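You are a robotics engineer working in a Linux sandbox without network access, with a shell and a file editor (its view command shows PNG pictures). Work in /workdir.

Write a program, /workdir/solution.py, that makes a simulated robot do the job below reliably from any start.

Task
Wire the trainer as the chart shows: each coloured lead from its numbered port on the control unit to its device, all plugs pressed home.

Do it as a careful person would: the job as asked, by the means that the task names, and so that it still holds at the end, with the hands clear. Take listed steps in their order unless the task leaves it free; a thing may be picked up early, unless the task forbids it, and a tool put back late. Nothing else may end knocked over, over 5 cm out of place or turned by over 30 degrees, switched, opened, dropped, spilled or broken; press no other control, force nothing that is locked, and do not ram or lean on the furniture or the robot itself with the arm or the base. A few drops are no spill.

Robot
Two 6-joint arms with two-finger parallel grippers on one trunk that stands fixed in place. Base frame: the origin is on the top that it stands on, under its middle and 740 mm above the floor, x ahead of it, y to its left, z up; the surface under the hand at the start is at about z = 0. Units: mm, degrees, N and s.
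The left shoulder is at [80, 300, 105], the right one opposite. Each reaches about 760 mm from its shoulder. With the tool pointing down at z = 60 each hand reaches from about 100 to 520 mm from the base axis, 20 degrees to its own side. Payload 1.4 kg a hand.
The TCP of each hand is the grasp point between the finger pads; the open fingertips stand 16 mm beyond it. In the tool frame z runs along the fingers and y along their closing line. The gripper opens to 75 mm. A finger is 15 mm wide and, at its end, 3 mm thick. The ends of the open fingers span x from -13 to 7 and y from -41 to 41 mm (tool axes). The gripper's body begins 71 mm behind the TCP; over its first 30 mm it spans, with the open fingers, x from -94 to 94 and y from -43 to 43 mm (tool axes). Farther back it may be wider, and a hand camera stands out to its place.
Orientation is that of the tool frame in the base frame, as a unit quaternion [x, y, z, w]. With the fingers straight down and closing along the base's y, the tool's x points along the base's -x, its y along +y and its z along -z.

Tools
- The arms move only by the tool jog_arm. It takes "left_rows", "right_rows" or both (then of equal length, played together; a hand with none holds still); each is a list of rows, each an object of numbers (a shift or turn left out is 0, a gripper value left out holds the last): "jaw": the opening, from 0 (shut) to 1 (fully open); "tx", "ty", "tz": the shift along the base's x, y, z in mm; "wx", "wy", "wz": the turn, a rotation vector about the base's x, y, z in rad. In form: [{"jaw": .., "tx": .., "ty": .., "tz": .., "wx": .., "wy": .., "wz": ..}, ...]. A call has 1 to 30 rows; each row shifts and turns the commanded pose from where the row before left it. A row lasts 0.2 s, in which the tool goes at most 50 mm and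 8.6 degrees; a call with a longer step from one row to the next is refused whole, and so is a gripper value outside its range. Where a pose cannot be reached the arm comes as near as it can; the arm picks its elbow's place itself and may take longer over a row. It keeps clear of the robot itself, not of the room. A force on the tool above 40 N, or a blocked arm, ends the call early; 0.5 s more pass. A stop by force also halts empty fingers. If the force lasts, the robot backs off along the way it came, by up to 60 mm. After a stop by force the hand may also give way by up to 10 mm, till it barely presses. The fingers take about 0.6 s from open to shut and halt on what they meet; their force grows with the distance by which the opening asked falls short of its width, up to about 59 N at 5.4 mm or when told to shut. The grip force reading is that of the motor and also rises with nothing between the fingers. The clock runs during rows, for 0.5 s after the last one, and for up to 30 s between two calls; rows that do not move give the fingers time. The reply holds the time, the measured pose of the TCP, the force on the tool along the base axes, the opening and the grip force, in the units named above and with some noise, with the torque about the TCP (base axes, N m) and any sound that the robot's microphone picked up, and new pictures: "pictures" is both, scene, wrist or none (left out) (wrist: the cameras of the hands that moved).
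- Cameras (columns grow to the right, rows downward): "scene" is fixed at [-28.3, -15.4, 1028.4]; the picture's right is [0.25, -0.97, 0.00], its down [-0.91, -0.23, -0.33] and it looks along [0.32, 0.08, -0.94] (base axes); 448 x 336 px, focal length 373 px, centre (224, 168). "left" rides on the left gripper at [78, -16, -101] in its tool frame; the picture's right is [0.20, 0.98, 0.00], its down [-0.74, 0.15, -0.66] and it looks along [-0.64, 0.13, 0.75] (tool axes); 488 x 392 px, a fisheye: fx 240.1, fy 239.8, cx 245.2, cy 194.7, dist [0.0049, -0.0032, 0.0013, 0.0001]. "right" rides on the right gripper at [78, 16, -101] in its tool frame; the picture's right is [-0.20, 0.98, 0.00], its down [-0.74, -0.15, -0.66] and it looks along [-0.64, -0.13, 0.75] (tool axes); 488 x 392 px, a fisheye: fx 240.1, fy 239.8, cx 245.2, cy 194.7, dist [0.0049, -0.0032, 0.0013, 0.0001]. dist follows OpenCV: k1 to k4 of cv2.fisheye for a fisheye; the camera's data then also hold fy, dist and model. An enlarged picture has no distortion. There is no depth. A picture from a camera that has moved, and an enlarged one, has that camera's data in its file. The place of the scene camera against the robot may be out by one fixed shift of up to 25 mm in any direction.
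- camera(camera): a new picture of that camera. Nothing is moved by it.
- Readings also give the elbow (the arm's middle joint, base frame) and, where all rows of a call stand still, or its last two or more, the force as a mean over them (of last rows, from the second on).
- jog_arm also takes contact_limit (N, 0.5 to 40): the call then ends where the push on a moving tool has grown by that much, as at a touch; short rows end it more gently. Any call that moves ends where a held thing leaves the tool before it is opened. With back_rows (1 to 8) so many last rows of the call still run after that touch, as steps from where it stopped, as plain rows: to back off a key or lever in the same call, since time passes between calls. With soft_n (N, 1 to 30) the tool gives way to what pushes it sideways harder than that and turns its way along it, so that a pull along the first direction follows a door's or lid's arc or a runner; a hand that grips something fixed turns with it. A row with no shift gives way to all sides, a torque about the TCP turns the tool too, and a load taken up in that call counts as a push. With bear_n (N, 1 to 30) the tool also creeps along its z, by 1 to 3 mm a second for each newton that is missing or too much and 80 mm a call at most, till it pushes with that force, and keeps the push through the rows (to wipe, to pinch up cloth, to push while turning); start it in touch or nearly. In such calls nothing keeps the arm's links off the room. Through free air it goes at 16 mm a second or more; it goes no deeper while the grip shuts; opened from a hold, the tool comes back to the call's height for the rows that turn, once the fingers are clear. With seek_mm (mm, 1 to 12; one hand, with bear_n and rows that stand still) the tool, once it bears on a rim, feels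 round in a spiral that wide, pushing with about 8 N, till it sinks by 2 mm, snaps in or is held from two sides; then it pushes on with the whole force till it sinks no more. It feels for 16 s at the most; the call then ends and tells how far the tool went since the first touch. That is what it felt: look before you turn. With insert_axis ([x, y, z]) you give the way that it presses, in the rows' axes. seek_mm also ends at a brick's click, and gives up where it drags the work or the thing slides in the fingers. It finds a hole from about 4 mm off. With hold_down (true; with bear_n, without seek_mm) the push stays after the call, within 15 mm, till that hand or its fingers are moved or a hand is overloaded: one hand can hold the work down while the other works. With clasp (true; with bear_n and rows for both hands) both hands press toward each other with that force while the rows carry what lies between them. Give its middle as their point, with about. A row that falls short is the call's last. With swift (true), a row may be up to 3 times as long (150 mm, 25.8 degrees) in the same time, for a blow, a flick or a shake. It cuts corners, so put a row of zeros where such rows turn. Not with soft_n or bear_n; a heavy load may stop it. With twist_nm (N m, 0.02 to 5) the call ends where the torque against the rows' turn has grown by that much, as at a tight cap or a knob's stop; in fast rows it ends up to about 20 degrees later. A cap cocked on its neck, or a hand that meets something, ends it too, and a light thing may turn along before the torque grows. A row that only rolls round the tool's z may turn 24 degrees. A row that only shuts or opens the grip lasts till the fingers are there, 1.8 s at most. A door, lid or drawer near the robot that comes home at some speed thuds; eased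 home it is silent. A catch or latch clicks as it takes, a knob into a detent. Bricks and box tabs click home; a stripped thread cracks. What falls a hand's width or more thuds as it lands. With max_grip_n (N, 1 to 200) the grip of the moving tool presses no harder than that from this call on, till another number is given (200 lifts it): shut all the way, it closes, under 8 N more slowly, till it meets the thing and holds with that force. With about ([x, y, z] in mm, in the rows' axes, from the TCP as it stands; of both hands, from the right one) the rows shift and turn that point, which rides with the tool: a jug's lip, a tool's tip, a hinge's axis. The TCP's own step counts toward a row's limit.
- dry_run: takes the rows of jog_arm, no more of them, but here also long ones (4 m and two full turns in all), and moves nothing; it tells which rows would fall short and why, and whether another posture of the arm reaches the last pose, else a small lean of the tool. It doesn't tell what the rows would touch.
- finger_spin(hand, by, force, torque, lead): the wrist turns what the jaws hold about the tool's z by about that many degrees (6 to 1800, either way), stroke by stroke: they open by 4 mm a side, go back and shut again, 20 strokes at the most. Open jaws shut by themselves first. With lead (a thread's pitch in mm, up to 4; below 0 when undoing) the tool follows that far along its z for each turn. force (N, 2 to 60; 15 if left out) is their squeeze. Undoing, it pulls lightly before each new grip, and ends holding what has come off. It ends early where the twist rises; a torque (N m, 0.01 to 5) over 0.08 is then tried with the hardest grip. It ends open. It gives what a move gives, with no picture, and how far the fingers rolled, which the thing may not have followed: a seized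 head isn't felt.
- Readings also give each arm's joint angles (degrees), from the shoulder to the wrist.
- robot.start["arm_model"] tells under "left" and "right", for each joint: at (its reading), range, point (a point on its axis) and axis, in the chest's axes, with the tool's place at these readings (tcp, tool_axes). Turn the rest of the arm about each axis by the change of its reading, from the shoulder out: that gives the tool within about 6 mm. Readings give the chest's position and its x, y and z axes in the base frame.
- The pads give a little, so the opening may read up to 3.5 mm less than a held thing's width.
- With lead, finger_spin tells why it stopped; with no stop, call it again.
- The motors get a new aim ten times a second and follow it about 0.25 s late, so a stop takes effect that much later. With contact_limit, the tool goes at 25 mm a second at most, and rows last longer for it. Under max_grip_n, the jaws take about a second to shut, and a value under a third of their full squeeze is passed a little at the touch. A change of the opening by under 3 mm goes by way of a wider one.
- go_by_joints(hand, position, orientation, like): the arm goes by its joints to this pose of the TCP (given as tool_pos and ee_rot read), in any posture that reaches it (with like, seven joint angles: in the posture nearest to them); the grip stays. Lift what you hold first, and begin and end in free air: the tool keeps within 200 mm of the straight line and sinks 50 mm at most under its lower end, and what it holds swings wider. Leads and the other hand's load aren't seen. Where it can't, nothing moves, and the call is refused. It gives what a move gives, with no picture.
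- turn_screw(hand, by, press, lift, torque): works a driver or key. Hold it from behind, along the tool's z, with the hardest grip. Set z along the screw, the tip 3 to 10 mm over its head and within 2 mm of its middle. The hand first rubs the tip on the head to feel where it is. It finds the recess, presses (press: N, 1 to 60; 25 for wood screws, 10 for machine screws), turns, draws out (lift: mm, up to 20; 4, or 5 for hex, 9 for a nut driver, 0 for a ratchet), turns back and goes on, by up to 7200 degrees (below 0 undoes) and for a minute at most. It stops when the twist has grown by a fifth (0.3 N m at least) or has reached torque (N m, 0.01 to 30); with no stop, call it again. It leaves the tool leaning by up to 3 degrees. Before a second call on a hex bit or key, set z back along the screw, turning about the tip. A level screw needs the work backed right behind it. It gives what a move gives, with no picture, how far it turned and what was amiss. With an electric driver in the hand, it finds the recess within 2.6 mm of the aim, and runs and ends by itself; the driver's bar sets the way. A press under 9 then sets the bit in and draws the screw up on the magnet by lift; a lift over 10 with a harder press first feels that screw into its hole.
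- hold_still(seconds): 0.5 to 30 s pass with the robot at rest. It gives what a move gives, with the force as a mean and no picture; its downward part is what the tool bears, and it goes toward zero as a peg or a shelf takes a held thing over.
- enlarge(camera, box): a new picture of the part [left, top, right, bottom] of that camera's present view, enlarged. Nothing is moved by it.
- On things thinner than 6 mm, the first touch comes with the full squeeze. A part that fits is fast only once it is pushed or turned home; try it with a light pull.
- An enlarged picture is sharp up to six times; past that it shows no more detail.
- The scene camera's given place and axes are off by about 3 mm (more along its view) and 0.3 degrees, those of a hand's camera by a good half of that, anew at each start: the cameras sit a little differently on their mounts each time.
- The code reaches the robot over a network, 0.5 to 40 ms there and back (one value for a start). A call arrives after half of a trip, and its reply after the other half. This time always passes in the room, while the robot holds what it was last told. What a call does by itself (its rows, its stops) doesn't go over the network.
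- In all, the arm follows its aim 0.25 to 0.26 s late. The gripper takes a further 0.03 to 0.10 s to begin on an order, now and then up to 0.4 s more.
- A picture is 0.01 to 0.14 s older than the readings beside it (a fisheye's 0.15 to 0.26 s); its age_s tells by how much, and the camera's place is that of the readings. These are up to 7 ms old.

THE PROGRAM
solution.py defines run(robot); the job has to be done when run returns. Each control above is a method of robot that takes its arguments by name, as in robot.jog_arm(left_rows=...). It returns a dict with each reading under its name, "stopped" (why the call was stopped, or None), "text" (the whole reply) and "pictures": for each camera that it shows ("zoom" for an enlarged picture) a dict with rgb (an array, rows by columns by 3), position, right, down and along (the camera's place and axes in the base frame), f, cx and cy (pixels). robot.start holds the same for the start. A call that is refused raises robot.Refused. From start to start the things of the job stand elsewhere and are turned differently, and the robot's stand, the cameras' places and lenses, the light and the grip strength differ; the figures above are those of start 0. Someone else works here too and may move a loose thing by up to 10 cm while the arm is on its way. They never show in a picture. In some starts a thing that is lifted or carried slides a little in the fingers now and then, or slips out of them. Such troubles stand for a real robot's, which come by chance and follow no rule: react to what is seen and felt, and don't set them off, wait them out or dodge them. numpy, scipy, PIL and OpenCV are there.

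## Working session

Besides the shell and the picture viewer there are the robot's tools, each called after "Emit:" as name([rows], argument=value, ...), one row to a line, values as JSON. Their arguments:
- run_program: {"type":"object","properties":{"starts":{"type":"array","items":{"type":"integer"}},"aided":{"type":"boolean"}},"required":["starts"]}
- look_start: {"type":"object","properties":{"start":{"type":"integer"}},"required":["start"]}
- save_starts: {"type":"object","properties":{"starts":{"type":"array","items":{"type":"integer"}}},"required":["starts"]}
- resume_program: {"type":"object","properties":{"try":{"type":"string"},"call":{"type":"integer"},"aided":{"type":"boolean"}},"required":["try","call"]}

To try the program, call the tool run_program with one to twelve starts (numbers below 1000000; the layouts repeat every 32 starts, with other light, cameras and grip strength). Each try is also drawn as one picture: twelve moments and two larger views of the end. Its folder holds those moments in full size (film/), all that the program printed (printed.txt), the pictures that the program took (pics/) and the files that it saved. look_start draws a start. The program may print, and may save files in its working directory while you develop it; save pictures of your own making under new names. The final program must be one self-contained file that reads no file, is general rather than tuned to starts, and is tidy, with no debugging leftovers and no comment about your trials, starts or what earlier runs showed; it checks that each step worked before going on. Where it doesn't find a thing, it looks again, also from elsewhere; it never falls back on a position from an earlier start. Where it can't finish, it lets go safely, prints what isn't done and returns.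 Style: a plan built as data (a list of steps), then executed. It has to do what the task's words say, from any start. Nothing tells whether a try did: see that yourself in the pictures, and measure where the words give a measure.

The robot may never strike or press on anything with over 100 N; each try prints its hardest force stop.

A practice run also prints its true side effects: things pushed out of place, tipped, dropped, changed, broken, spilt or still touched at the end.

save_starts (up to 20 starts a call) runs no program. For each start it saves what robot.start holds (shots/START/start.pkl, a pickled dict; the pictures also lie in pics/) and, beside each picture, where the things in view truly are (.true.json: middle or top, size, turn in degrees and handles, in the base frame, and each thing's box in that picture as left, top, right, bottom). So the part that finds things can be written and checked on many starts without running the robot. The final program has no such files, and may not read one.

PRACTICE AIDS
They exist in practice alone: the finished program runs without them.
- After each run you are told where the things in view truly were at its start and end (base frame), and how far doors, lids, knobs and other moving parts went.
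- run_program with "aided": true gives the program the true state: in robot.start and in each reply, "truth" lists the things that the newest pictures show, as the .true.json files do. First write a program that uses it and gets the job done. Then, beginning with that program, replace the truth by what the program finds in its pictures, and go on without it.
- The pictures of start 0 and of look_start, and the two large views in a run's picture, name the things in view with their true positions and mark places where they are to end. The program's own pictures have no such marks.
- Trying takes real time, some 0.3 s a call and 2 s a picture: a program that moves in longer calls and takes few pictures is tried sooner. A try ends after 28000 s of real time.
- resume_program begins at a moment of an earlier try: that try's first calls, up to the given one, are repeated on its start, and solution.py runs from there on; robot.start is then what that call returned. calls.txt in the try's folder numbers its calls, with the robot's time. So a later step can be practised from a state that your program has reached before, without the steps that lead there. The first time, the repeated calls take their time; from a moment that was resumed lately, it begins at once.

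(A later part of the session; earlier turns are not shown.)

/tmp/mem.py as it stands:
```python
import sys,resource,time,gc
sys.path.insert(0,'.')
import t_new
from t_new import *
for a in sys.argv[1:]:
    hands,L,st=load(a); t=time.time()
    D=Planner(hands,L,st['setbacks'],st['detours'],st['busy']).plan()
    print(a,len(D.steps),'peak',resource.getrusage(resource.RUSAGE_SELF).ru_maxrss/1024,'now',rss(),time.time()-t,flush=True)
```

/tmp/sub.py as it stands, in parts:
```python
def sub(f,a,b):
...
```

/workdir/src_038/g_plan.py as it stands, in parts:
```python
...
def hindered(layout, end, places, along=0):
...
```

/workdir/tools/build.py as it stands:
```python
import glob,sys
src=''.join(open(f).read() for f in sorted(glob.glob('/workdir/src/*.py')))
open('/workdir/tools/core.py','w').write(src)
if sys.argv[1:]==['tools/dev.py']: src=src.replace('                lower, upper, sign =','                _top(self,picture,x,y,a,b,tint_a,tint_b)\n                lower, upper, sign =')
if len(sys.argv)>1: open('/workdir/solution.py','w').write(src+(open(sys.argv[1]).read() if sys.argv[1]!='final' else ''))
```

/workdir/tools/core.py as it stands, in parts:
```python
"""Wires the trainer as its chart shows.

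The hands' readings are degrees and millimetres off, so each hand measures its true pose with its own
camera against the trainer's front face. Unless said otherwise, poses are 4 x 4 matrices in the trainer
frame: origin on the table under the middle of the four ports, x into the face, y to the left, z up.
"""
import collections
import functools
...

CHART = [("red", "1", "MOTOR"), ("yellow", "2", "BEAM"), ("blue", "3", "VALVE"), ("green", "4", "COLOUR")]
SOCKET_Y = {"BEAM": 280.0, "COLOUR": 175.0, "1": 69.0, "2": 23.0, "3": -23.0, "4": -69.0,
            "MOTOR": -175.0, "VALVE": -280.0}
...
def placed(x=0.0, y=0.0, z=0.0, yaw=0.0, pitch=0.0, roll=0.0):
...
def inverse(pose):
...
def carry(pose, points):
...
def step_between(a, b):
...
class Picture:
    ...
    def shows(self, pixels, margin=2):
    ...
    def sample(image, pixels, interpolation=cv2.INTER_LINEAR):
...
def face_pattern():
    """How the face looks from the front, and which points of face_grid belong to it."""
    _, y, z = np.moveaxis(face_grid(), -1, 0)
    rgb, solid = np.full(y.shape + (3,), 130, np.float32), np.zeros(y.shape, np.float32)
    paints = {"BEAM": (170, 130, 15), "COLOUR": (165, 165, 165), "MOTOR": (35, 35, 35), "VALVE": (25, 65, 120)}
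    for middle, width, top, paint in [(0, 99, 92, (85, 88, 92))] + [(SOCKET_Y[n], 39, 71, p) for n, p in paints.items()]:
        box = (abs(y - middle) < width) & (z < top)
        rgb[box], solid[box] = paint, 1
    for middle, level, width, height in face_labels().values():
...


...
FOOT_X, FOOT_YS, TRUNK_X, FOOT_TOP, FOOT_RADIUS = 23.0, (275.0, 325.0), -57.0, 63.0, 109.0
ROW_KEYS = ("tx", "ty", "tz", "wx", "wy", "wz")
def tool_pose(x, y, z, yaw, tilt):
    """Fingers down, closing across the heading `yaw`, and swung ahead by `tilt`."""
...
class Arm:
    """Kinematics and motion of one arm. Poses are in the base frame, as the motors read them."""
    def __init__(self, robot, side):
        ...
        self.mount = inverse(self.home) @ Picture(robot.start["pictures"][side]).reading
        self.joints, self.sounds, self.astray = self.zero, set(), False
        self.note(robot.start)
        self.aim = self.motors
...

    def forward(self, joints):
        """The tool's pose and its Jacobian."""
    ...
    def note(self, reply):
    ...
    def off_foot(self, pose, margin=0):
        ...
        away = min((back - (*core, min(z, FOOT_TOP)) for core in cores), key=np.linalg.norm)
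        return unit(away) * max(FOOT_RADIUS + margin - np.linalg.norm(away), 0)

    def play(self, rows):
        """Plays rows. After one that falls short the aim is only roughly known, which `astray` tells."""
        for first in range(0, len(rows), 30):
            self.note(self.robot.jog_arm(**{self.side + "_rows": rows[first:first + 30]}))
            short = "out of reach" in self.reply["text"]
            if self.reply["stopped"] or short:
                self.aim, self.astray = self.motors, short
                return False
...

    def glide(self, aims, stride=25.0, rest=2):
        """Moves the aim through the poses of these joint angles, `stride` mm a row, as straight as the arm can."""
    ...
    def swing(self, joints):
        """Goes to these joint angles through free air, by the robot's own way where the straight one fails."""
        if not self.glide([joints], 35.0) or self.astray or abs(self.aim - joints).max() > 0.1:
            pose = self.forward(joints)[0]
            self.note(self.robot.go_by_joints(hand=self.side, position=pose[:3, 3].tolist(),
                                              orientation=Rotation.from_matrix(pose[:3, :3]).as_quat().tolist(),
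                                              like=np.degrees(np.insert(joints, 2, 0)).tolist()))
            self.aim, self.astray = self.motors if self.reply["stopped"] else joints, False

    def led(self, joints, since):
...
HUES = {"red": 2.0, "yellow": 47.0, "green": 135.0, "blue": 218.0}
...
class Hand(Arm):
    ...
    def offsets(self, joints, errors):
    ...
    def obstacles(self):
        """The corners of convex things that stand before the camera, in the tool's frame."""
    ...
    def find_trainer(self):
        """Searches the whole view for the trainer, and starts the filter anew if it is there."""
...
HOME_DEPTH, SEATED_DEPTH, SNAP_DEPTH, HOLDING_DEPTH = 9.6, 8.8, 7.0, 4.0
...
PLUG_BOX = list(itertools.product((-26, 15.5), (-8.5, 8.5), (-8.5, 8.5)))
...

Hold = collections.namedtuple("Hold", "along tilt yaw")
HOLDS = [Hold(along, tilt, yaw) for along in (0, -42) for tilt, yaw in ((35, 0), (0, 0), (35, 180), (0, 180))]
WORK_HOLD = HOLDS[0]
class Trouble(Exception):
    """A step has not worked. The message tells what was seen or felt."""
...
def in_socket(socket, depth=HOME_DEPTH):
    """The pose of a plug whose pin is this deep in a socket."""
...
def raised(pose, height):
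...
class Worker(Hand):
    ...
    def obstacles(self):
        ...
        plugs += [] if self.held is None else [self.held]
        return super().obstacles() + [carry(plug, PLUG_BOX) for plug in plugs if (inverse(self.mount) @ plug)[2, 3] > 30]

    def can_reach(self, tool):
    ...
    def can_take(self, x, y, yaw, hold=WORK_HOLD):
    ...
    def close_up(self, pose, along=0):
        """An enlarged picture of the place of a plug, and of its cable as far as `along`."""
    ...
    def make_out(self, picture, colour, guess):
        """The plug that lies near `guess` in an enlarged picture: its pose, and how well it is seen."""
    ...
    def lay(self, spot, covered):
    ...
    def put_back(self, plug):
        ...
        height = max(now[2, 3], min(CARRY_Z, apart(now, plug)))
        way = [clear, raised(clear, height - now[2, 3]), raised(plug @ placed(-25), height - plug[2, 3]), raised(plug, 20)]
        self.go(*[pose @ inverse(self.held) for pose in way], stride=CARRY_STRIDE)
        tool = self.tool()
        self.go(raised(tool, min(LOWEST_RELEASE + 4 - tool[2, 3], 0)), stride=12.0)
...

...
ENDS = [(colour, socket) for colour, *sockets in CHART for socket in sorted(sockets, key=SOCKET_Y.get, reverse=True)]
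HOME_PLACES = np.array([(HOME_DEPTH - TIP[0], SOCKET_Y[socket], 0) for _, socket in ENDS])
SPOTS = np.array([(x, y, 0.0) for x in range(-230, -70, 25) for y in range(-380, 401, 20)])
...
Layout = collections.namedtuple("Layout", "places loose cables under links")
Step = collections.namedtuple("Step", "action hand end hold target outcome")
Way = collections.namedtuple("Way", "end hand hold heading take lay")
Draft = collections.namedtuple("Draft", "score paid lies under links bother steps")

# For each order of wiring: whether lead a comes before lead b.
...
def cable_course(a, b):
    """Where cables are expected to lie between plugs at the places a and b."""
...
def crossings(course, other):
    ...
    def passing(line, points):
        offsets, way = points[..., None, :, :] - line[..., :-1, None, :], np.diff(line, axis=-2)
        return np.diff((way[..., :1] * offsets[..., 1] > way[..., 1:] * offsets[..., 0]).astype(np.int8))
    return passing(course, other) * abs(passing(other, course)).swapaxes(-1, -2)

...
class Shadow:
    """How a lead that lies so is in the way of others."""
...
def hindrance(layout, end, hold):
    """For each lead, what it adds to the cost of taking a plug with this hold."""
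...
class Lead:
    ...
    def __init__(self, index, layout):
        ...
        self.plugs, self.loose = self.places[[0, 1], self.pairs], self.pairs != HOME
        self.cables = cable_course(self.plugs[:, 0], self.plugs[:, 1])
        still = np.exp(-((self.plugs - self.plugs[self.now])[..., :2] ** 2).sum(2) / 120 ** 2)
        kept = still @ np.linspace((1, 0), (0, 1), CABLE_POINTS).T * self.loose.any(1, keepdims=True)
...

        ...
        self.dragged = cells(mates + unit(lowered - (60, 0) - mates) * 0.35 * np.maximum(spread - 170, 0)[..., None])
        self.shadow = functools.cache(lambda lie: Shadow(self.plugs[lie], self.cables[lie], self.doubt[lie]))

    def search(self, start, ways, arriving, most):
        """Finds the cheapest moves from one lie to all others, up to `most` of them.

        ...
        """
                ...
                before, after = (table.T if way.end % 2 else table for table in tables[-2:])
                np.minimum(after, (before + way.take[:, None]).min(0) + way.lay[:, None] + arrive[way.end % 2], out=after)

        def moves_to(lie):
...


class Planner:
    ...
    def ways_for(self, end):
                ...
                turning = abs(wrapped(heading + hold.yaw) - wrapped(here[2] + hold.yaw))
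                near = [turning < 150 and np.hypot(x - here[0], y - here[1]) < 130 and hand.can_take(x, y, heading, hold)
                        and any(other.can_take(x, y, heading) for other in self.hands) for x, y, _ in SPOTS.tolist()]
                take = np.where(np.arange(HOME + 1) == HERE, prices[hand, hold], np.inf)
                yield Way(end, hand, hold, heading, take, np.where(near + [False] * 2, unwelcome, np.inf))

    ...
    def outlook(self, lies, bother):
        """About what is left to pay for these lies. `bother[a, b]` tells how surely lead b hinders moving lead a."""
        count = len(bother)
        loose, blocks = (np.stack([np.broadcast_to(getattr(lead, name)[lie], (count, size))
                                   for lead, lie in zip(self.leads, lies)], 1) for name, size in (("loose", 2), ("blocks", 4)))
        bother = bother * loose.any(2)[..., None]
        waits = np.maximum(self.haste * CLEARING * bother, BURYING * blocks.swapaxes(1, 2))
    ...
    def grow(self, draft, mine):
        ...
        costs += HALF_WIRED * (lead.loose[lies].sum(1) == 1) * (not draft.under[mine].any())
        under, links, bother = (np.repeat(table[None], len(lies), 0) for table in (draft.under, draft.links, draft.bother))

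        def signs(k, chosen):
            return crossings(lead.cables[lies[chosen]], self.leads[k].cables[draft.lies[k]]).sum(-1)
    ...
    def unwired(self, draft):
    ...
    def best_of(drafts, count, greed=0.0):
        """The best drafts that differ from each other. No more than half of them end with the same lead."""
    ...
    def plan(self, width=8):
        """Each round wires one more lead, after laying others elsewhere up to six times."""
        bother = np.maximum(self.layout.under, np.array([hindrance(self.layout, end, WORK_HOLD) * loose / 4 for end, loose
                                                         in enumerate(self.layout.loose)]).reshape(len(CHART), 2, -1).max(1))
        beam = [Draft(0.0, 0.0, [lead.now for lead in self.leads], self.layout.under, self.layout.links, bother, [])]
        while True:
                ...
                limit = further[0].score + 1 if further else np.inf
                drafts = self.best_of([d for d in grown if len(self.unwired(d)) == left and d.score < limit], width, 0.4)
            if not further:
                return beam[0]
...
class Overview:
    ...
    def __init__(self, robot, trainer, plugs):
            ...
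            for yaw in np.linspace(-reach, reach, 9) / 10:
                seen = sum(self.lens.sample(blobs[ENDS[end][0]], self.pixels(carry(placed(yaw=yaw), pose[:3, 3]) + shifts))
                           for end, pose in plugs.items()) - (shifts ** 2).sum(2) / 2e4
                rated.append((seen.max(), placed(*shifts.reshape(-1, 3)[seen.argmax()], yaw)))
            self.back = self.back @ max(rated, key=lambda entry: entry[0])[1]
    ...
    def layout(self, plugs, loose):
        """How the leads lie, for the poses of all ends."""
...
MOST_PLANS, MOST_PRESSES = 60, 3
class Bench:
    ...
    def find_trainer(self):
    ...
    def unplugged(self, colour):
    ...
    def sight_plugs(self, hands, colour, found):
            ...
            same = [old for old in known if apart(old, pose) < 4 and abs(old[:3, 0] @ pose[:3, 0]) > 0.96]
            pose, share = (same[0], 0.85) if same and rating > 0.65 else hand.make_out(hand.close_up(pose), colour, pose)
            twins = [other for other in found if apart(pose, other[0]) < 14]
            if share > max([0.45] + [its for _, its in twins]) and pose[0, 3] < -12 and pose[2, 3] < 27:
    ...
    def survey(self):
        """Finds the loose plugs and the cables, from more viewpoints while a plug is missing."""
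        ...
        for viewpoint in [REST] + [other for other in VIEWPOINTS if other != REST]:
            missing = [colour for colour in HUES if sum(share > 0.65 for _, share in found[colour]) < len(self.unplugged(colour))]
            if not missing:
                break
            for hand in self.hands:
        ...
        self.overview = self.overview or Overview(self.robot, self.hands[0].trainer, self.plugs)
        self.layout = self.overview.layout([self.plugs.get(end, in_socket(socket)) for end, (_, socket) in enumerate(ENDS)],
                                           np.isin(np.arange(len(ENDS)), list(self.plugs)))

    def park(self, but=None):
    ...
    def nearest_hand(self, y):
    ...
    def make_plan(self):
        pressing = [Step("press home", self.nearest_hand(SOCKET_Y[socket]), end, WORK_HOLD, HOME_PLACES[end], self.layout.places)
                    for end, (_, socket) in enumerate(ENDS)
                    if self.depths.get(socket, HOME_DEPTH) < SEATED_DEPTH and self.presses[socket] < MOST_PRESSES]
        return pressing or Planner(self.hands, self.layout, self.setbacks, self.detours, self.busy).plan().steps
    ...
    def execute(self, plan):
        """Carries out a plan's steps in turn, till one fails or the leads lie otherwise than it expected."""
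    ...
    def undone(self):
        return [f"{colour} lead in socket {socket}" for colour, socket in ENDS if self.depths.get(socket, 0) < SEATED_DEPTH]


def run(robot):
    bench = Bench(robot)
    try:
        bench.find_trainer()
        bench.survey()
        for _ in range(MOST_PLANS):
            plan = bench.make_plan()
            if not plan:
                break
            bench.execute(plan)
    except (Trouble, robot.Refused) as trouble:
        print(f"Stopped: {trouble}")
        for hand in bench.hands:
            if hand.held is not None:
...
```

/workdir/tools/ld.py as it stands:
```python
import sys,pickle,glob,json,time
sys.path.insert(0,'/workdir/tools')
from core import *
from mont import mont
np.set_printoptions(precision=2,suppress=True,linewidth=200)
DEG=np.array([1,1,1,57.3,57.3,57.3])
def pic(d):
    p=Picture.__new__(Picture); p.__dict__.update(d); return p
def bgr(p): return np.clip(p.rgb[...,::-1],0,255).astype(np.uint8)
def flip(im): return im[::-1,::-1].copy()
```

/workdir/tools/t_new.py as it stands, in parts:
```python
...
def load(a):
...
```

Emit:
run_program(starts=[56,33,48], aided=true)

```text
start 56: the program ran to its end; ended at 47 s after 50 calls; force stops 0; side effects: none; picture: runs/043_start56/film.png
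truly, at the start (base frame, mm): red patch lead middle [214.0, 133.0, 4.0]; red plug middle [336.0, 130.0, 8.0], turned -112.0 degrees; red plug middle [312.0, 54.0, 8.0], turned -110.0 degrees; yellow patch lead middle [268.0, -176.0, 3.0]; yellow plug middle [392.0, -177.0, 8.0], turned -109.0 degrees; yellow plug middle [366.0, -252.0, 8.0], turned -109.0 degrees; blue patch lead middle [264.0, 213.0, 4.0]; blue plug middle [348.0, 304.0, 8.0], turned -61.0 degrees; blue plug middle [387.0, 234.0, 8.0], turned -62.0 degrees; green patch lead middle [296.0, 105.0, 10.0]; green plug middle [411.0, 69.0, 8.0], turned -125.0 degrees; green plug middle [365.0, 3.0, 8.0], turned -125.0 degrees; yellow block middle [405.0, -515.0, 13.0], turned -69.0 degrees; red block middle [305.0, -525.0, 13.0], turned -99.0 degrees; wiring chart middle [634.0, -16.0, 188.0], turned -88.0 degrees; upper arm link middle [392.0, -677.0, 162.0], turned to 0.0 degrees (shut 0.0, open 90.0)
truly, at the end (base frame, mm): red patch lead middle [214.0, 133.0, 4.0]; red plug middle [336.0, 130.0, 8.0], turned -112.0 degrees; red plug middle [312.0, 54.0, 8.0], turned -110.0 degrees; yellow patch lead middle [268.0, -176.0, 3.0]; yellow plug middle [392.0, -177.0, 8.0], turned -109.0 degrees; yellow plug middle [366.0, -252.0, 8.0], turned -109.0 degrees; blue patch lead middle [264.0, 213.0, 4.0]; blue plug middle [348.0, 304.0, 8.0], turned -61.0 degrees; blue plug middle [387.0, 234.0, 8.0], turned -62.0 degrees; green patch lead middle [296.0, 105.0, 10.0]; green plug middle [411.0, 69.0, 8.0], turned -125.0 degrees; green plug middle [365.0, 3.0, 8.0], turned -125.0 degrees; red block middle [305.0, -525.0, 13.0], turned -99.0 degrees; yellow block middle [405.0, -515.0, 13.0], turned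 -69.0 degrees; upper arm link middle [392.0, -677.0, 162.0], turned to 0.0 degrees (shut 0.0, open 90.0); forearm link middle [393.0, -678.0, 267.0], turned to -0.0 degrees (shut 0.0, open 90.0)
truly, parts that move: upper arm link turns from 0 (shut) to 90 (open) degrees: 0 at the start, 0 to 0 on the way, 0 at the end; arm turret turns from -30 (shut) to 90 (open) degrees: -0 at the start, -0 to -0 on the way, -0 at the end; forearm link turns from 0 (shut) to 90 (open) degrees: -0 at the start, -0 to -0 on the way, -0 at the end
l  | z30 x265 read 95 true 91 [-4.  7. -3.] | z80 x271 read 105 true 102 [-3.  7. -4.] | z120 x238 read 96 true 95 [-3.  6. -3.]
r  | z30 x265 read 95 true 82 [-13.  -2.  -5.] | z80 x271 read 105 true 94 [-13.  -2.  -5.] | z120 x238 read 96 true 91 [-13.  -1.  -5.]

start 33: the program ran to its end; ended at 47 s after 48 calls; force stops 0; side effects: none; picture: runs/043_start33/film.png
truly, at the start (base frame, mm): red patch lead middle [211.0, -62.0, 4.0]; red plug middle [306.0, 13.0, 8.0], turned -72.0 degrees; red plug middle [339.0, -56.0, 8.0], turned -69.0 degrees; yellow patch lead middle [231.0, -283.0, 3.0]; yellow plug middle [356.0, -278.0, 8.0], turned -107.0 degrees; yellow plug middle [333.0, -355.0, 8.0], turned -107.0 degrees; blue patch lead middle [224.0, 198.0, 3.0]; blue plug middle [337.0, 250.0, 8.0], turned -84.0 degrees; blue plug middle [345.0, 171.0, 8.0], turned -84.0 degrees; green patch lead middle [285.0, -47.0, 4.0]; green plug middle [410.0, -45.0, 8.0], turned -108.0 degrees; green plug middle [385.0, -121.0, 8.0], turned -109.0 degrees; yellow block middle [405.0, -565.0, 13.0], turned -69.0 degrees; red block middle [305.0, -575.0, 13.0], turned -99.0 degrees; wiring chart middle [634.0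, -44.0, 188.0], turned -90.0 degrees; upper arm link middle [392.0, -727.0, 162.0], turned to 0.0 degrees (shut 0.0, open 90.0)
truly, at the end (base frame, mm): red patch lead middle [211.0, -62.0, 4.0]; red plug middle [306.0, 13.0, 8.0], turned -72.0 degrees; red plug middle [339.0, -56.0, 8.0], turned -69.0 degrees; yellow patch lead middle [231.0, -283.0, 3.0]; yellow plug middle [356.0, -278.0, 8.0], turned -107.0 degrees; yellow plug middle [333.0, -355.0, 8.0], turned -107.0 degrees; blue patch lead middle [224.0, 198.0, 3.0]; blue plug middle [337.0, 250.0, 8.0], turned -84.0 degrees; blue plug middle [345.0, 171.0, 8.0], turned -84.0 degrees; green patch lead middle [285.0, -47.0, 4.0]; green plug middle [410.0, -45.0, 8.0], turned -108.0 degrees; green plug middle [385.0, -121.0, 8.0], turned -109.0 degrees; red block middle [305.0, -575.0, 13.0], turned -99.0 degrees; yellow block middle [405.0, -565.0, 13.0], turned -69.0 degrees
truly, parts that move: upper arm link turns from 0 (shut) to 90 (open) degrees: 0 at the start, 0 to 0 on the way, 0 at the end; arm turret turns from -30 (shut) to 90 (open) degrees: -0 at the start, -0 to -0 on the way, -0 at the end
l  | z30 x265 read 95 true 97 [ 2. -1. -1.] | z80 x271 read 105 true 108 [ 3. -2. -1.] | z120 x238 read 96 true 99 [ 3. -1. -0.]
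r  | z30 x265 read 95 true 85 [-10.   0.  -7.] | z80 x271 read 105 true 95 [-10.   0.  -7.] | z120 x238 read 96 true 90 [-9.  0. -7.]

start 48: the program ran to its end; ended at 47 s after 50 calls; force stops 0; side effects: none; picture: runs/043_start48/film.png
truly, at the start (base frame, mm): red patch lead middle [285.0, 39.0, 3.0]; red plug middle [368.0, 132.0, 8.0], turned -60.0 degrees; red plug middle [407.0, 62.0, 8.0], turned -60.0 degrees; yellow patch lead middle [164.0, -156.0, 3.0]; yellow plug middle [283.0, -191.0, 8.0], turned -125.0 degrees; yellow plug middle [237.0, -256.0, 8.0], turned -125.0 degrees; blue patch lead middle [156.0, 118.0, 3.0]; blue plug middle [264.0, 181.0, 8.0], turned -78.0 degrees; blue plug middle [280.0, 102.0, 8.0], turned -78.0 degrees; green patch lead middle [269.0, -86.0, 3.0]; green plug middle [385.0, -40.0, 8.0], turned -87.0 degrees; green plug middle [389.0, -120.0, 8.0], turned -87.0 degrees; yellow block middle [405.0, -515.0, 13.0], turned -69.0 degrees; red block middle [305.0, -525.0, 13.0], turned -99.0 degrees; wiring chart middle [624.0, -49.0, 188.0], turned -89.0 degrees; upper arm link middle [392.0, -677.0, 162.0], turned to 0.0 degrees (shut 0.0, open 90.0)
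truly, at the end (base frame, mm): red patch lead middle [285.0, 39.0, 3.0]; red plug middle [368.0, 132.0, 8.0], turned -60.0 degrees; red plug middle [407.0, 62.0, 8.0], turned -60.0 degrees; yellow patch lead middle [164.0, -156.0, 3.0]; yellow plug middle [283.0, -191.0, 8.0], turned -125.0 degrees; yellow plug middle [237.0, -256.0, 8.0], turned -125.0 degrees; blue patch lead middle [156.0, 118.0, 3.0]; blue plug middle [264.0, 181.0, 8.0], turned -78.0 degrees; blue plug middle [280.0, 102.0, 8.0], turned -78.0 degrees; green patch lead middle [269.0, -86.0, 3.0]; green plug middle [385.0, -40.0, 8.0], turned -87.0 degrees; green plug middle [389.0, -120.0, 8.0], turned -87.0 degrees; red block middle [305.0, -525.0, 13.0], turned -99.0 degrees; yellow block middle [405.0, -515.0, 13.0], turned -69.0 degrees; upper arm link middle [392.0, -677.0, 162.0], turned to 0.0 degrees (shut 0.0, open 90.0); forearm link middle [393.0, -678.0, 267.0], turned to -0.0 degrees (shut 0.0, open 90.0)
truly, parts that move: upper arm link turns from 0 (shut) to 90 (open) degrees: 0 at the start, 0 to 0 on the way, 0 at the end; arm turret turns from -30 (shut) to 90 (open) degrees: -0 at the start, -0 to -0 on the way, -0 at the end; forearm link turns from 0 (shut) to 90 (open) degrees: -0 at the start, -0 to -0 on the way, -0 at the end
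l  | z30 x265 read 95 true 97 [ 3.  0. -1.] | z80 x271 read 105 true 107 [ 3.  0. -1.] | z120 x238 read 96 true 97 [ 4. -0. -1.]
r  | z30 x265 read 95 true 91 [-3. -8. -1.] | z80 x271 read 105 true 102 [-3. -8. -1.] | z120 x238 read 96 true 95 [-4. -8. -0.]
```

```bash
cd /workdir; cat > tools/x_dry.py <<'E'
import re,pickle
def run(robot):
    h=Arm(robot,'left'); out=[]
    now=h.forward(h.aim)[0]
    for tilt in (0,15,28,35,42,50,58):
        s=''
        for z in (20,40,60,80,100,120,140,160):
          for y,yaw in ((310,0),(290,-20),(360,20)):
            x0=310 if tilt>20 else 280
            a=tool_pose(x0,y,z,yaw,tilt)
            rows=[dict(zip(ROW_KEYS,step_between(now,a).tolist()))]+[{'tx':-3.0}]*29
            t=robot.dry_run(left_rows=rows)['text']
            m=re.search(r'row (\d+): ([^;]*);',t)
            x=x0-3*(int(m.group(1))-1) if m and 'body' in m.group(2) else 0
            out.append((x,y,z,yaw,tilt))
            bk=carry(tool_pose(x,y,z,yaw,tilt),(114,-21,-94)); d=np.linalg.norm(bk-(FOOT_X,np.clip(bk[1],*FOOT_YS),min(bk[2],FOOT_TOP)))
            s+=f' {x}:{d:.0f}' if x else ' -'
          s+=' |'
        print(tilt,s)
    pickle.dump(out,open('dry.pkl','wb'))
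E
python3 tools/build.py tools/x_dry.py
```

```text
(no output)
```

Emit:
run_program(starts=[4], aided=true)

```text
start 4: the program ran to its end; ended at 3 s after 168 calls; force stops 0; side effects: none; picture: runs/044_start4/film.png
truly, at the start (base frame, mm): red patch lead middle [287.0, 88.0, 3.0]; red plug middle [401.0, 139.0, 8.0], turned -84.0 degrees; red plug middle [409.0, 59.0, 8.0], turned -84.0 degrees; yellow patch lead middle [265.0, -207.0, 4.0]; yellow plug middle [382.0, -248.0, 8.0], turned -128.0 degrees; yellow plug middle [333.0, -311.0, 8.0], turned -128.0 degrees; blue patch lead middle [182.0, 138.0, 4.0]; blue plug middle [302.0, 170.0, 8.0], turned -93.0 degrees; blue plug middle [299.0, 92.0, 8.0], turned -96.0 degrees; green patch lead middle [216.0, -133.0, 4.0]; green plug middle [304.0, -45.0, 8.0], turned -64.0 degrees; green plug middle [339.0, -116.0, 8.0], turned -64.0 degrees; yellow block middle [405.0, -515.0, 13.0], turned -69.0 degrees; red block middle [305.0, -525.0, 13.0], turned -99.0 degrees; wiring chart middle [632.0, -5.0, 188.0], turned -90.0 degrees; upper arm link middle [392.0, -677.0, 162.0], turned to 0.0 degrees (shut 0.0, open 90.0)
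truly, at the end (base frame, mm): red patch lead middle [287.0, 88.0, 3.0]; red plug middle [401.0, 139.0, 8.0], turned -84.0 degrees; red plug middle [409.0, 59.0, 8.0], turned -84.0 degrees; yellow patch lead middle [265.0, -207.0, 4.0]; yellow plug middle [382.0, -248.0, 8.0], turned -128.0 degrees; yellow plug middle [333.0, -311.0, 8.0], turned -128.0 degrees; blue patch lead middle [182.0, 138.0, 4.0]; blue plug middle [302.0, 170.0, 8.0], turned -93.0 degrees; blue plug middle [299.0, 92.0, 8.0], turned -96.0 degrees; green patch lead middle [216.0, -133.0, 4.0]; green plug middle [304.0, -45.0, 8.0], turned -64.0 degrees; green plug middle [339.0, -116.0, 8.0], turned -64.0 degrees; yellow block middle [405.0, -515.0, 13.0], turned -69.0 degrees; red block middle [305.0, -525.0, 13.0], turned -99.0 degrees; wiring chart middle [632.0, -5.0, 188.0], turned -90.0 degrees; upper arm link middle [392.0, -677.0, 162.0], turned to 0.0 degrees (shut 0.0, open 90.0)
truly, parts that move: upper arm link turns from 0 (shut) to 90 (open) degrees: 0 at the start, 0 to 0 on the way, 0 at the end
0  220:97 220:97 208:99 | 217:107 214:105 202:106 | 205:114 205:113 193:115 | - - - | - - - | - - - | - - - | - - - |
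15  253:97 247:92 238:98 | 247:97 241:93 235:100 | 238:99 235:98 226:102 | 226:104 223:103 214:106 | 205:109 199:107 193:111 | - - - | - - - | - - - |
28  259:91 256:90 250:98 | 265:97 262:96 253:101 | 268:104 262:99 253:105 | 256:100 250:96 244:103 | 241:99 235:96 229:102 | 223:103 - - | - - - | - - - |
35  259:89 256:87 247:93 | 268:98 265:96 256:102 | 271:101 271:103 259:105 | 271:105 268:103 256:106 | 262:104 253:97 247:105 | 241:99 232:93 226:99 | - - - | - - - |
42  247:76 247:78 238:83 | 265:94 262:93 253:98 | 274:103 271:102 262:107 | 277:107 274:106 262:108 | 274:108 271:107 259:109 | 262:104 253:98 247:105 | 238:98 229:93 226:100 | - - - |
50  250:82 247:80 238:86 | 250:82 250:83 241:89 | 268:100 265:98 256:104 | 277:109 274:107 265:113 | 277:109 277:111 265:113 | 277:113 271:109 262:114 | 265:109 256:102 250:110 | 238:99 223:90 - |
58  265:102 250:88 259:112 | 250:87 247:85 238:91 | 250:87 247:85 241:94 | 268:105 268:106 256:109 | 277:114 274:112 265:118 | 277:114 274:113 265:118 | 274:115 271:113 262:118 | 265:114 256:107 250:114 |
```

```bash
cd /workdir/tools; cat > t_dry3.py <<'E'
from ld import *
import re
from scipy.optimize import differential_evolution as de
P=[p for p in pickle.load(open('/workdir/runs/044_start4/dry.pkl','rb')) if p[0] and p[4]<=50]
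for run,x0 in (('040',300),('042',330)):
    for y,z,yaw,t in pickle.load(open(f'/workdir/runs/{run}_start4/dry.pkl','rb')):
        m=re.search(r'row (\d+): ([^;]*);',t)
        if m and 'body' in m.group(2) and y>200: P.append((x0-6*(int(m.group(1))-1)+1.5,y,z,yaw,35))
P=np.array(P,float); M=np.array([tool_pose(*p) for p in P]); core=(abs(P[:,3])<=20)&(P[:,0]>200)&(P[:,2]>25)
def dist(v,two):
    a,b,c,fx,top,w=v[:6]; ds=[]
    for pt in [(a,b,c)]+([(v[6],b,v[7])] if two else []):
        B=M[:,:3,:3]@np.array(pt)+M[:,:3,3]
        ds.append(np.linalg.norm(B-np.c_[0*B[:,0]+fx,np.clip(B[:,1],300-w,300+w),np.minimum(B[:,2],top)],axis=1))
    return np.min(ds,0)
def cost(v,two):
    d=dist(v,two); return (d.max()-d)[core].mean()
print(len(P),cost([114,-21,-94,23,63,25],0),dist([114,-21,-94,23,63,25],0).max())
for two in (0,1):
    r=de(cost,[(60,150),(-40,0),(-150,-30),(-20,90),(0,120),(0,50)]+[(60,150),(-150,-30)]*two,args=(two,),seed=1,maxiter=300)
    print(r.x.round(),r.fun,dist(r.x,two).max())
E
python3 t_dry3.py
```

```text
278 83.94143248463936 181.98610890770036
[  61.  -13. -103.   38.   81.   49.] 11.516659551525269 134.41891852762092
[  69.  -13. -106.   30.   76.   49.   61.  -80.] 11.145145229335181 134.4626081518946
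```

```bash
cd /workdir/tools; sed -i 's/^P=np.array(P,float); /P=np.array([p for p in P if p[0]>=200 and abs(p[3])<40],float); /' t_dry3.py; python3 t_dry3.py
```

```text
203 15.667784416868834 113.71246083992983
[  63.  -12. -103.   29.   75.    1.] 9.144349186315505 143.57264236942964
[  91.  -14. -110.   67.   99.   43.   82.  -78.] 7.800931579828414 70.96459364237353
```

```bash
cd /workdir; for s in 32 33 36 41 48 51 54 55 56 57 59; do echo -n "$s: "; grep ' survey' runs/041_start$s/log.txt | tail -n 1 | sed 's/.*| in//' | tr '\n' ' '; tail -n 1 runs/041_start$s/log.txt; done; grep -B12 -A3 TROUBLE runs/041_start32/log.txt | cut -c1-200 | grep -v survey; grep -B14 -A2 TROUBLE runs/041_start33/log.txt | cut -c1-200
```

```text
32:  MOTOR:10.2 1:10.2 4:10.3 COLOUR:10.0 2:10.2 BEAM:9.9 3:9.9 VALVE:10.4 END calls 1216 t 1538.9 pics 640 real 2616
33:  MOTOR:10.3 1:10.3 3:10.2 VALVE:10.3 COLOUR:10.4 4:10.4 2:9.9 BEAM:10.6 END calls 1085 t 1212.1 pics 574 real 2193
36:  4:10.2 COLOUR:10.3 3:10.0 VALVE:10.2 1:10.2 MOTOR:10.1 2:9.8 BEAM:10.3 END calls 1100 t 1455.6 pics 569 real 2450
41:  1:10.4 MOTOR:10.5 3:9.8 VALVE:10.2 2:10.2 BEAM:10.3 4:10.4 COLOUR:10.3 END calls 1000 t 1060.7 pics 525 real 1867
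48:  1:10.4 MOTOR:10.3 4:10.3 COLOUR:10.2 2:10.1 BEAM:10.2 3:9.9 VALVE:10.0 END calls 1024 t 1129.3 pics 537 real 2019
51:  1:10.2 MOTOR:10.2 4:10.2 COLOUR:10.2 2:9.8 BEAM:10.0 3:10.1 VALVE:10.3 END calls 994 t 1069.3 pics 526 real 1919
54:  4:10.3 COLOUR:9.9 3:10.0 VALVE:10.1 1:10.2 MOTOR:10.4 2:10.1 BEAM:10.1 END calls 1081 t 1392.6 pics 564 real 2377
55:  MOTOR:10.3 1:10.2 3:9.8 VALVE:10.0 COLOUR:10.1 4:10.2 2:9.9 BEAM:10.3 END calls 1007 t 1300.8 pics 531 real 2256
56:  3:10.0 VALVE:9.9 1:10.4 MOTOR:10.5 2:10.3 BEAM:10.2 4:10.4 COLOUR:10.3 END calls 1286 t 1704.7 pics 661 real 2817
57:  COLOUR:10.2 4:10.4 1:10.4 MOTOR:10.2 2:10.3 BEAM:10.3 3:9.9 VALVE:10.0 END calls 860 t 1095.5 pics 453 real 1925
59:  1:10.2 MOTOR:10.0 COLOUR:9.9 4:10.2 3:10.1 VALVE:9.8 2:10.0 BEAM:10.1 END calls 974 t 1244.0 pics 520 real 2161
    out 983 l blue (-150.0,141.0,7.5|30) -> (-150.3,141.4,8.4|27) 0.86
    out 984 r blue (-203.0,-98.0,7.5|-20) -> (-201.9,-97.1,6.4|-20) 0.93
  layers y<b:1
  cost 3.0
PLAN L:b3 R:bVA
STEP 20 L:b3 call 990 pic 520 t 1258 real 2197
    out 996 l blue (-150.3,141.4,8.4|27) -> (-150.4,141.5,9.9|26 p1 r25) 0.96
    BESIDE 996
    grasp 996 pic 524 (-162.0,135.9,23.6|-154)
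    jaws 1000 0 14.1 (-161.7,136.9,26.8|-154)
    jaws 1010 28.0 28.2 (-160.7,132.3,27.9|-153)
  TROUBLE 1012 the plug cannot be made out in the fingers
    out 1021 l blue (-145.0,132.0,7.5|20) -> (-145.0,132.6,6.5|23) 0.98
  layers y<b:1
    held 713 tip [  0.7 -69.2  33.4] ypr [ 0.6  1.5 -0.2] in hand [-1.9 -0.3 15.7] 2.6 sh 0.45 w 19.0 F206/0.84
    held 718 tip [ -2.1 -66.4  31.8] ypr [0.4 0.8 0.4] in hand [-1.9 -0.3 15.6] 2.9 sh 0.42 w 19.0 F194/0.84
    held 723 tip [ -2.5 -71.2  34.6] ypr [ 0.2  0.6 -0.4] in hand [-1.5 -0.2 15.3] 3.6 sh 0.35 w 19.0 F193/0.80
    held 728 tip [ -3.3 -69.9  35.3] ypr [ 0.8  1.3 -0.5] in hand [-0.8 -0.  15. ] 5.0 sh 0.37 w 19.0 F208/0.86
    held 733 tip [ -2.9 -69.2  31.7] ypr [-1.2  3.5  0.7] in hand [ 0.9 -0.6 13.5] 7.5 sh 0.44 w 19.0 F194/0.79
    held 738 tip [ -4.7 -70.7  34.6] ypr [-0.5 -0.   0.6] in hand [ 0.4 -0.4 14. ] 7.3 sh 0.41 w 19.0 F195/0.85
    held 743 tip [ -1.3 -69.   31.3] ypr [-0.8  2.   1.1] in hand [ 0.2 -0.4 14.6] 8.0 sh 0.36 w 19.0 F192/0.83
    held 748 tip [ -0.7 -69.1  31.1] ypr [-0.2  0.5 -0.4] in hand [-0.1 -0.3 15. ] 8.1 sh 0.36 w 19.0 F187/0.81
    held 753 tip [ -4.2 -68.   33.7] ypr [ 0.4  1.  -0.2] in hand [ 0.3 -0.3 14.8] 8.8 sh 0.46 w 18.6 F201/0.85
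    held 758 tip [ -0.7 -69.5  30.7] ypr [-1.7  1.5  1.1] in hand [-0.1 -0.5 15.5] 9.2 sh 0.40 w 18.6 F201/0.84
    held 763 tip [ -2.7 -68.5  33.2] ypr [0.2 0.5 0.5] in hand [-0.3 -0.4 15.7] 9.3 sh 0.44 w 18.6 F200/0.85
    held 768 tip [ -2.2 -68.7  32.8] ypr [-0.7  0.8  0.8] in hand [-0.4 -0.4 15.6] 8.8 sh 0.42 w 18.6 F217/0.85
    held 773 tip [ -0.3 -68.9  31.3] ypr [-0.6 -2.7 -1. ] in hand [ 1.6 -0.2 21.2] 5.9 sh 0.58 w 13.7 F188/0.83
    jaws 779 28.0 27.7 (-138.6,94.5,26.6|86)
  TROUBLE 781 the pin does not find socket 4
    out 790 l green (-127.0,84.0,7.5|-90) -> (-128.3,84.9,9.6|-93 p13 r1) 0.97
  survey 795 yl(-203.5,-22.5,6.8|17) yr(-176.7,-233.3,6.5|-25) gr(-128.3,84.9,9.6|-93 p13 r1) | in MOTOR:9.6 1:9.6 3:9.6 VALVE:9.6 COLOUR:9.6
```

```bash
cd /workdir
grep -h TROUBLE runs/03[789]_*/log.txt runs/041*/log.txt | sed 's/ *TROUBLE [0-9]* //; s/[0-9.]\+/N/g; s/red\|green\|blue\|yellow/C/; s/left\|right/S/' | cut -c1-90 | sort | uniq -c | sort -rn; grep -c "^STEP" runs/03[789]_*/log.txt runs/041*/log.txt | awk -F: '{s+=$2} END {print s}'; grep -h "heard" runs/041*/log.txt | sed 's/^ *[0-9]* //' | cut -c1-80 | sort | uniq -c; grep -h "LOOK FAILED" runs/041*/log.txt | wc -l; awk 'length>120 {print FILENAME": "FNR}' src/*.py | tr '\n' ' '
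```

```text
     64 another lead lies in the way of the C plug
     13 the lead is caught and holds the hand back
      9 the fingers shut on N mm, which is not the lead alone
      9 the S arm was stopped: out of reach
      3 the plug cannot be made out in the fingers
      3 the hand does not get over the C plug
      2 the plug sits too far back in the fingers
      2 the pin does not find socket COLOUR
      1 the pin does not find socket N
      1 the S arm was stopped: stopped in row N (right hand): the force on the tool passed its lim
      1 the S arm was stopped: stopped in row N (left hand): the force on the tool passed its limi
      1 the C plug is not where it was seen
687
     88 ['heard: snap']
4
src/b_face.py: 65 src/f_work.py: 83 src/f_work.py: 272 src/g_plan.py: 154 src/g_plan.py: 202 src/g_plan.py: 234 src/g_plan.py: 251 src/g_plan.py: 303 src/g_plan.py: 304 src/g_plan.py: 314 src/g_view.py: 42 src/h_run.py: 48 src/h_run.py: 57 src/h_run.py: 75 src/h_run.py: 105 src/h_run.py: 176 
```

```bash
cd /workdir; cat /tmp/sub.py; cat > /tmp/e1.py <<'E'
import sys; sys.path.insert(0,'/tmp')
from sub import sub
# ---- a_base / b_face
sub('a_base','''"""Wires the trainer as its chart shows.

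The hands' readings''','''"""Wires the trainer as its chart shows.

The program surveys the leads, plans a list of steps that lay plugs down elsewhere, plug them in or press
them home, and carries these out. After each step it surveys again, and plans anew if the step has failed
or the leads lie otherwise than foreseen.

The hands' readings''')
sub('a_base','''CHART = [("red"''','''# The chart's rows (lead, port, device), and where the sockets are on the trainer's face.
CHART = [("red"''')
sub('b_face','''    for middle, width, top, paint in [(0, 99, 92, (85, 88, 92))] + [(SOCKET_Y[n], 39, 71, p) for n, p in paints.items()]:
''','''    devices = [(SOCKET_Y[name], 39, 71, paint) for name, paint in paints.items()]
    for middle, width, top, paint in [(0, 99, 92, (85, 88, 92))] + devices:
''')
# ---- c_arm
sub('c_arm','''        self.joints, self.sounds, self.astray = self.zero, set(), False
''','''        self.joints, self.sounds, self.astray, self.foot_radius = self.zero, set(), False, FOOT_RADIUS
''')
sub('c_arm','max(FOOT_RADIUS + margin','max(self.foot_radius + margin')
sub('c_arm','''        """Plays rows. After one that falls short the aim is only roughly known, which `astray` tells."""''',
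'''        """Plays rows. After one that falls short the aim is only roughly known, which `astray` tells.

        If the robot's own body was in the way, the hand keeps farther from it from then on.
        """''')
sub('c_arm','''            if self.reply["stopped"] or short:
''','''            if short and "robot's body" in self.reply["text"]:
                self.foot_radius = min(self.foot_radius + 6, FOOT_RADIUS + 12)
            if self.reply["stopped"] or short:
''')
sub('c_arm','''        if not self.glide([joints], 35.0) or self.astray or abs(self.aim - joints).max() > 0.1:
            pose = self.forward(joints)[0]
            self.note(self.robot.go_by_joints(hand=self.side, position=pose[:3, 3].tolist(),
                                              orientation=Rotation.from_matrix(pose[:3, :3]).as_quat().tolist(),
                                              like=np.degrees(np.insert(joints, 2, 0)).tolist()))
            self.aim, self.astray = self.motors if self.reply["stopped"] else joints, False
''','''        if self.glide([joints], 35.0) and not self.astray and abs(self.aim - joints).max() < 0.1:
            return
        pose = self.forward(joints)[0]
        try:
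            self.note(self.robot.go_by_joints(hand=self.side, position=pose[:3, 3].tolist(),
                                              orientation=Rotation.from_matrix(pose[:3, :3]).as_quat().tolist(),
                                              like=np.degrees(np.insert(joints, 2, 0)).tolist()))
        except self.robot.Refused as refusal:
            print(f"The {self.side} arm stays where it is: {refusal}")
        else:
            self.aim, self.astray = self.motors if self.reply["stopped"] else joints, False
''')
# ---- f_work
sub('f_work','''        return super().obstacles() + [carry(plug, PLUG_BOX) for plug in plugs if (inverse(self.mount) @ plug)[2, 3] > 30]
''','''        in_front = [plug for plug in plugs if (inverse(self.mount) @ plug)[2, 3] > 30]
        return super().obstacles() + [carry(plug, PLUG_BOX) for plug in in_front]
''')
sub('f_work','''        way = [clear, raised(clear, height - now[2, 3]), raised(plug @ placed(-25), height - plug[2, 3]), raised(plug, 20)]
''','''        way = [clear, raised(clear, height - now[2, 3]),
               raised(plug @ placed(-25), height - plug[2, 3]), raised(plug, 20)]
''')
sub('f_work','''Hold = collections.namedtuple''','''# Where along the lead the fingers pinch (0 is the plug's middle), and how the tool is tilted and turned for it.
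Hold = collections.namedtuple''')
# ---- g_plan
sub('g_plan','''        offsets, way = points[..., None, :, :] - line[..., :-1, None, :], np.diff(line, axis=-2)
        return np.diff((way[..., :1] * offsets[..., 1] > way[..., 1:] * offsets[..., 0]).astype(np.int8))
''','''        left = np.diff(line, axis=-2)[..., ::-1] * np.float32([-1, 1])
        return np.diff(np.int8(left @ points.swapaxes(-1, -2) > (left * line[..., :-1, :]).sum(-1, keepdims=True)))
''')
sub('g_plan','''        self.cables = cable_course(self.plugs[:, 0], self.plugs[:, 1])
''','''        self.cables, self.shadows = np.float32(cable_course(self.plugs[:, 0], self.plugs[:, 1])), {}
''')
sub('g_plan','''        self.shadow = functools.cache(lambda lie: Shadow(self.plugs[lie], self.cables[lie], self.doubt[lie]))
''','''
    def shadow(self, lie):
        if lie not in self.shadows:
            self.shadows[lie] = Shadow(self.plugs[lie], self.cables[lie], self.doubt[lie])
        return self.shadows[lie]
''')
sub('g_plan','''                np.minimum(after, (before + way.take[:, None]).min(0) + way.lay[:, None] + arrive[way.end % 2], out=after)
''','''                taken = (before + way.take[:, None]).min(0)
                np.minimum(after, taken + way.lay[:, None] + arrive[way.end % 2], out=after)
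''')
sub('g_plan','''                near = [turning < 150 and np.hypot(x - here[0], y - here[1]) < 130 and hand.can_take(x, y, heading, hold)
                        and any(other.can_take(x, y, heading) for other in self.hands) for x, y, _ in SPOTS.tolist()]
''','''                near = [turning < 150 and np.hypot(x - here[0], y - here[1]) < 130
                        and hand.can_take(x, y, heading, hold)
                        and any(other.can_take(x, y, heading) for other in self.hands) for x, y, _ in SPOTS.tolist()]
''')
sub('g_plan','''        count = len(bother)
        loose, blocks = (np.stack([np.broadcast_to(getattr(lead, name)[lie], (count, size))
                                   for lead, lie in zip(self.leads, lies)], 1) for name, size in (("loose", 2), ("blocks", 4)))
''','''        loose = np.stack(np.broadcast_arrays(*[lead.loose[lie] for lead, lie in zip(self.leads, lies)]), 1)
        blocks = np.stack(np.broadcast_arrays(*[lead.blocks[lie] for lead, lie in zip(self.leads, lies)]), 1)
''')
sub('g_plan','''        under, links, bother = (np.repeat(table[None], len(lies), 0) for table in (draft.under, draft.links, draft.bother))
''','''        under, links, bother = (np.repeat(table[None], len(lies), 0)
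                                for table in (draft.under, draft.links, draft.bother))
''')
sub('g_plan','''        bother = np.maximum(self.layout.under, np.array([hindrance(self.layout, end, WORK_HOLD) * loose / 4 for end, loose
                                                         in enumerate(self.layout.loose)]).reshape(len(CHART), 2, -1).max(1))
''','''        hindered = [hindrance(self.layout, end, WORK_HOLD) * loose / 4 for end, loose in enumerate(self.layout.loose)]
        bother = np.maximum(self.layout.under, np.maximum(hindered[::2], hindered[1::2]))
''')
sub('g_plan','''                drafts = self.best_of([d for d in grown if len(self.unwired(d)) == left and d.score < limit], width, 0.4)
''','''                hopeful = [draft for draft in grown if len(self.unwired(draft)) == left and draft.score < limit]
                drafts = self.best_of(hopeful, width, 0.4)
''')
sub('g_plan','''Step = collections.namedtuple("Step", "action hand end hold target outcome")
Way = collections.namedtuple("Way", "end hand hold heading take lay")
Draft = collections.namedtuple("Draft", "score paid lies under links bother steps")
''','''# A plan is a list of steps. A step's `outcome` holds the places of all plugs as they are foreseen after it.
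Step = collections.namedtuple("Step", "action hand end hold target outcome")
# One way to move a plug, with the costs of taking it from and of laying it at each of its places.
Way = collections.namedtuple("Way", "end hand hold heading take lay")
# A part of a plan, with how each lead lies after it, what it costs and, as `score`, about what the whole will.
Draft = collections.namedtuple("Draft", "score paid lies under links bother steps")
''')
# ---- g_view
sub('g_view','''                seen = sum(self.lens.sample(blobs[ENDS[end][0]], self.pixels(carry(placed(yaw=yaw), pose[:3, 3]) + shifts))
                           for end, pose in plugs.items()) - (shifts ** 2).sum(2) / 2e4
''','''                seen = -(shifts ** 2).sum(2) / 2e4
                for end, pose in plugs.items():
                    pixels = self.pixels(carry(placed(yaw=yaw), pose[:3, 3]) + shifts)
                    seen += self.lens.sample(blobs[ENDS[end][0]], pixels)
''')
# ---- h_run
sub('h_run','''            pose, share = (same[0], 0.85) if same and rating > 0.65 else hand.make_out(hand.close_up(pose), colour, pose)
''','''            if same and rating > 0.65:
                pose, share = same[0], 0.85
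            else:
                pose, share = hand.make_out(hand.close_up(pose), colour, pose)
''')
sub('h_run','''            missing = [colour for colour in HUES if sum(share > 0.65 for _, share in found[colour]) < len(self.unplugged(colour))]
''','''            missing = [colour for colour in HUES
                       if sum(share > 0.65 for _, share in found[colour]) < len(self.unplugged(colour))]
''')
sub('h_run','''        self.layout = self.overview.layout([self.plugs.get(end, in_socket(socket)) for end, (_, socket) in enumerate(ENDS)],
                                           np.isin(np.arange(len(ENDS)), list(self.plugs)))
''','''        poses = [self.plugs.get(end, in_socket(socket)) for end, (_, socket) in enumerate(ENDS)]
        self.layout = self.overview.layout(poses, np.isin(np.arange(len(ENDS)), list(self.plugs)))
''')
sub('h_run','''        pressing = [Step("press home", self.nearest_hand(SOCKET_Y[socket]), end, WORK_HOLD, HOME_PLACES[end], self.layout.places)
                    for end, (_, socket) in enumerate(ENDS)
''','''        """The steps that are left. Plugs that sit too shallow in their sockets come first."""
        pressing = [Step("press home", self.nearest_hand(SOCKET_Y[socket]), end, WORK_HOLD, HOME_PLACES[end],
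                         self.layout.places) for end, (_, socket) in enumerate(ENDS)
''')
sub('h_run','''        return [f"{colour} lead in socket {socket}" for colour, socket in ENDS if self.depths.get(socket, 0) < SEATED_DEPTH]
''','''        return [f"{colour} lead in socket {socket}" for colour, socket in ENDS
                if self.depths.get(socket, 0) < SEATED_DEPTH]

    def work(self):
        """Plans and executes till no step is left."""
        self.find_trainer()
        self.survey()
        for _ in range(MOST_PLANS):
            plan = self.make_plan()
            if not plan:
                return
            self.execute(plan)
        raise Trouble("the steps do not get the job any further")
''')
sub('h_run','''        bench.find_trainer()
        bench.survey()
        for _ in range(MOST_PLANS):
            plan = bench.make_plan()
            if not plan:
                break
            bench.execute(plan)
    except (Trouble, robot.Refused) as trouble:
        print(f"Stopped: {trouble}")
''','''        bench.work()
        if bench.undone():
            print("No step is left, but not all is wired. Looking at everything anew.")
            bench.work()
    except (Trouble, robot.Refused) as trouble:
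        print(f"Stopped: {trouble}.")
''')
E
python3 /tmp/e1.py; awk 'length>120 {print FILENAME": "FNR}' src/*.py; python3 tools/build.py tools/dev.py; cd tools; OMP_NUM_THREADS=1 python3 /tmp/mem.py 041_start37:0 041_start37:1 041_start56:0 041_start56:1 041_start56:2 041_start56:3 041_start56:4; OMP_NUM_THREADS=1 python3 t_new.py 041_start37:0 041_start37:1; python3 -m pyflakes core.py
```

```text
def sub(f,a,b):
    f='/workdir/src/'+f+'.py'; s=open(f).read(); assert s.count(a)==1,(f,s.count(a),a); open(f,'w').write(s.replace(a,b))
041_start37:0 23 peak 315.6640625 now 251.5703125 9.718699216842651
041_start37:1 22 peak 320.8515625 now 254.30859375 10.64837384223938
041_start56:0 21 peak 320.8515625 now 263.890625 12.191708087921143
041_start56:1 20 peak 320.8515625 now 264.0 5.888760566711426
041_start56:2 19 peak 320.8515625 now 264.109375 6.435734272003174
041_start56:3 19 peak 320.8515625 now 268.0234375 6.307623863220215
041_start56:4 19 peak 320.8515625 now 265.33984375 6.715956211090088
041_start37:0 n23 c33.8 t5+6 g183 R:gr(-80,-280) R:yl(-105,-120) R:yr(-130,-200) R:yl(-205,20) R:yr(-230,-80) R:gr(-130,-320) R:gl(-180,-240) R:br(-130,0) L:bl(-155,100) R:br(-155,-100) R:b3 R:bVA R:rr(-155,-40) R:r1 R:rMO R:yl(-130,100) R:y2 L:yBE R:gl(-80,-100) R:gr(-180,-240) R:gl(-180,40) R:g4 L:gCO
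041_start37:1 n22 c28.4 t4+5 g150 R:yl(-105,-120) R:yr(-130,-200) R:yl(-205,20) R:yr(-230,-60) R:gr(-130,-320) R:gl(-180,-240) R:br(-130,0) L:bl(-155,100) R:br(-155,-100) R:b3 R:bVA R:rr(-155,-40) R:r1 R:rMO R:yl(-130,100) R:y2 L:yBE R:gl(-80,-100) R:gr(-180,-240) R:gl(-180,40) R:g4 L:gCO
python3.13: No module named pyflakes
```

```bash
cd /workdir; python3 - <<'E'
import ast,re,collections
s=open('tools/core.py').read(); t=ast.parse(s)
names=collections.Counter(re.findall(r'[A-Za-z_]\w*',s))
defs=set()
for n in ast.walk(t):
    if isinstance(n,(ast.FunctionDef,ast.ClassDef)): defs.add(n.name)
    elif isinstance(n,ast.Name) and isinstance(n.ctx,ast.Store): defs.add(n.id)
    elif isinstance(n,ast.Attribute) and isinstance(n.ctx,ast.Store): defs.add(n.attr)
    elif isinstance(n,ast.arg): defs.add(n.arg)
print([d for d in defs if names[d]<2])
for f in ast.walk(t):
    if isinstance(f,ast.FunctionDef):
        st={n.id for n in ast.walk(f) if isinstance(n,ast.Name) and isinstance(n.ctx,ast.Store)}|{a.arg for a in ast.walk(f) if isinstance(a,ast.arg)}
        ld={n.id for n in ast.walk(f) if isinstance(n,ast.Name) and isinstance(n.ctx,ast.Load)}
        u=st-ld-{'_','self'}
        if u: print(f.name,u)
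E
cp -r src src_045
```

```text
[]
```

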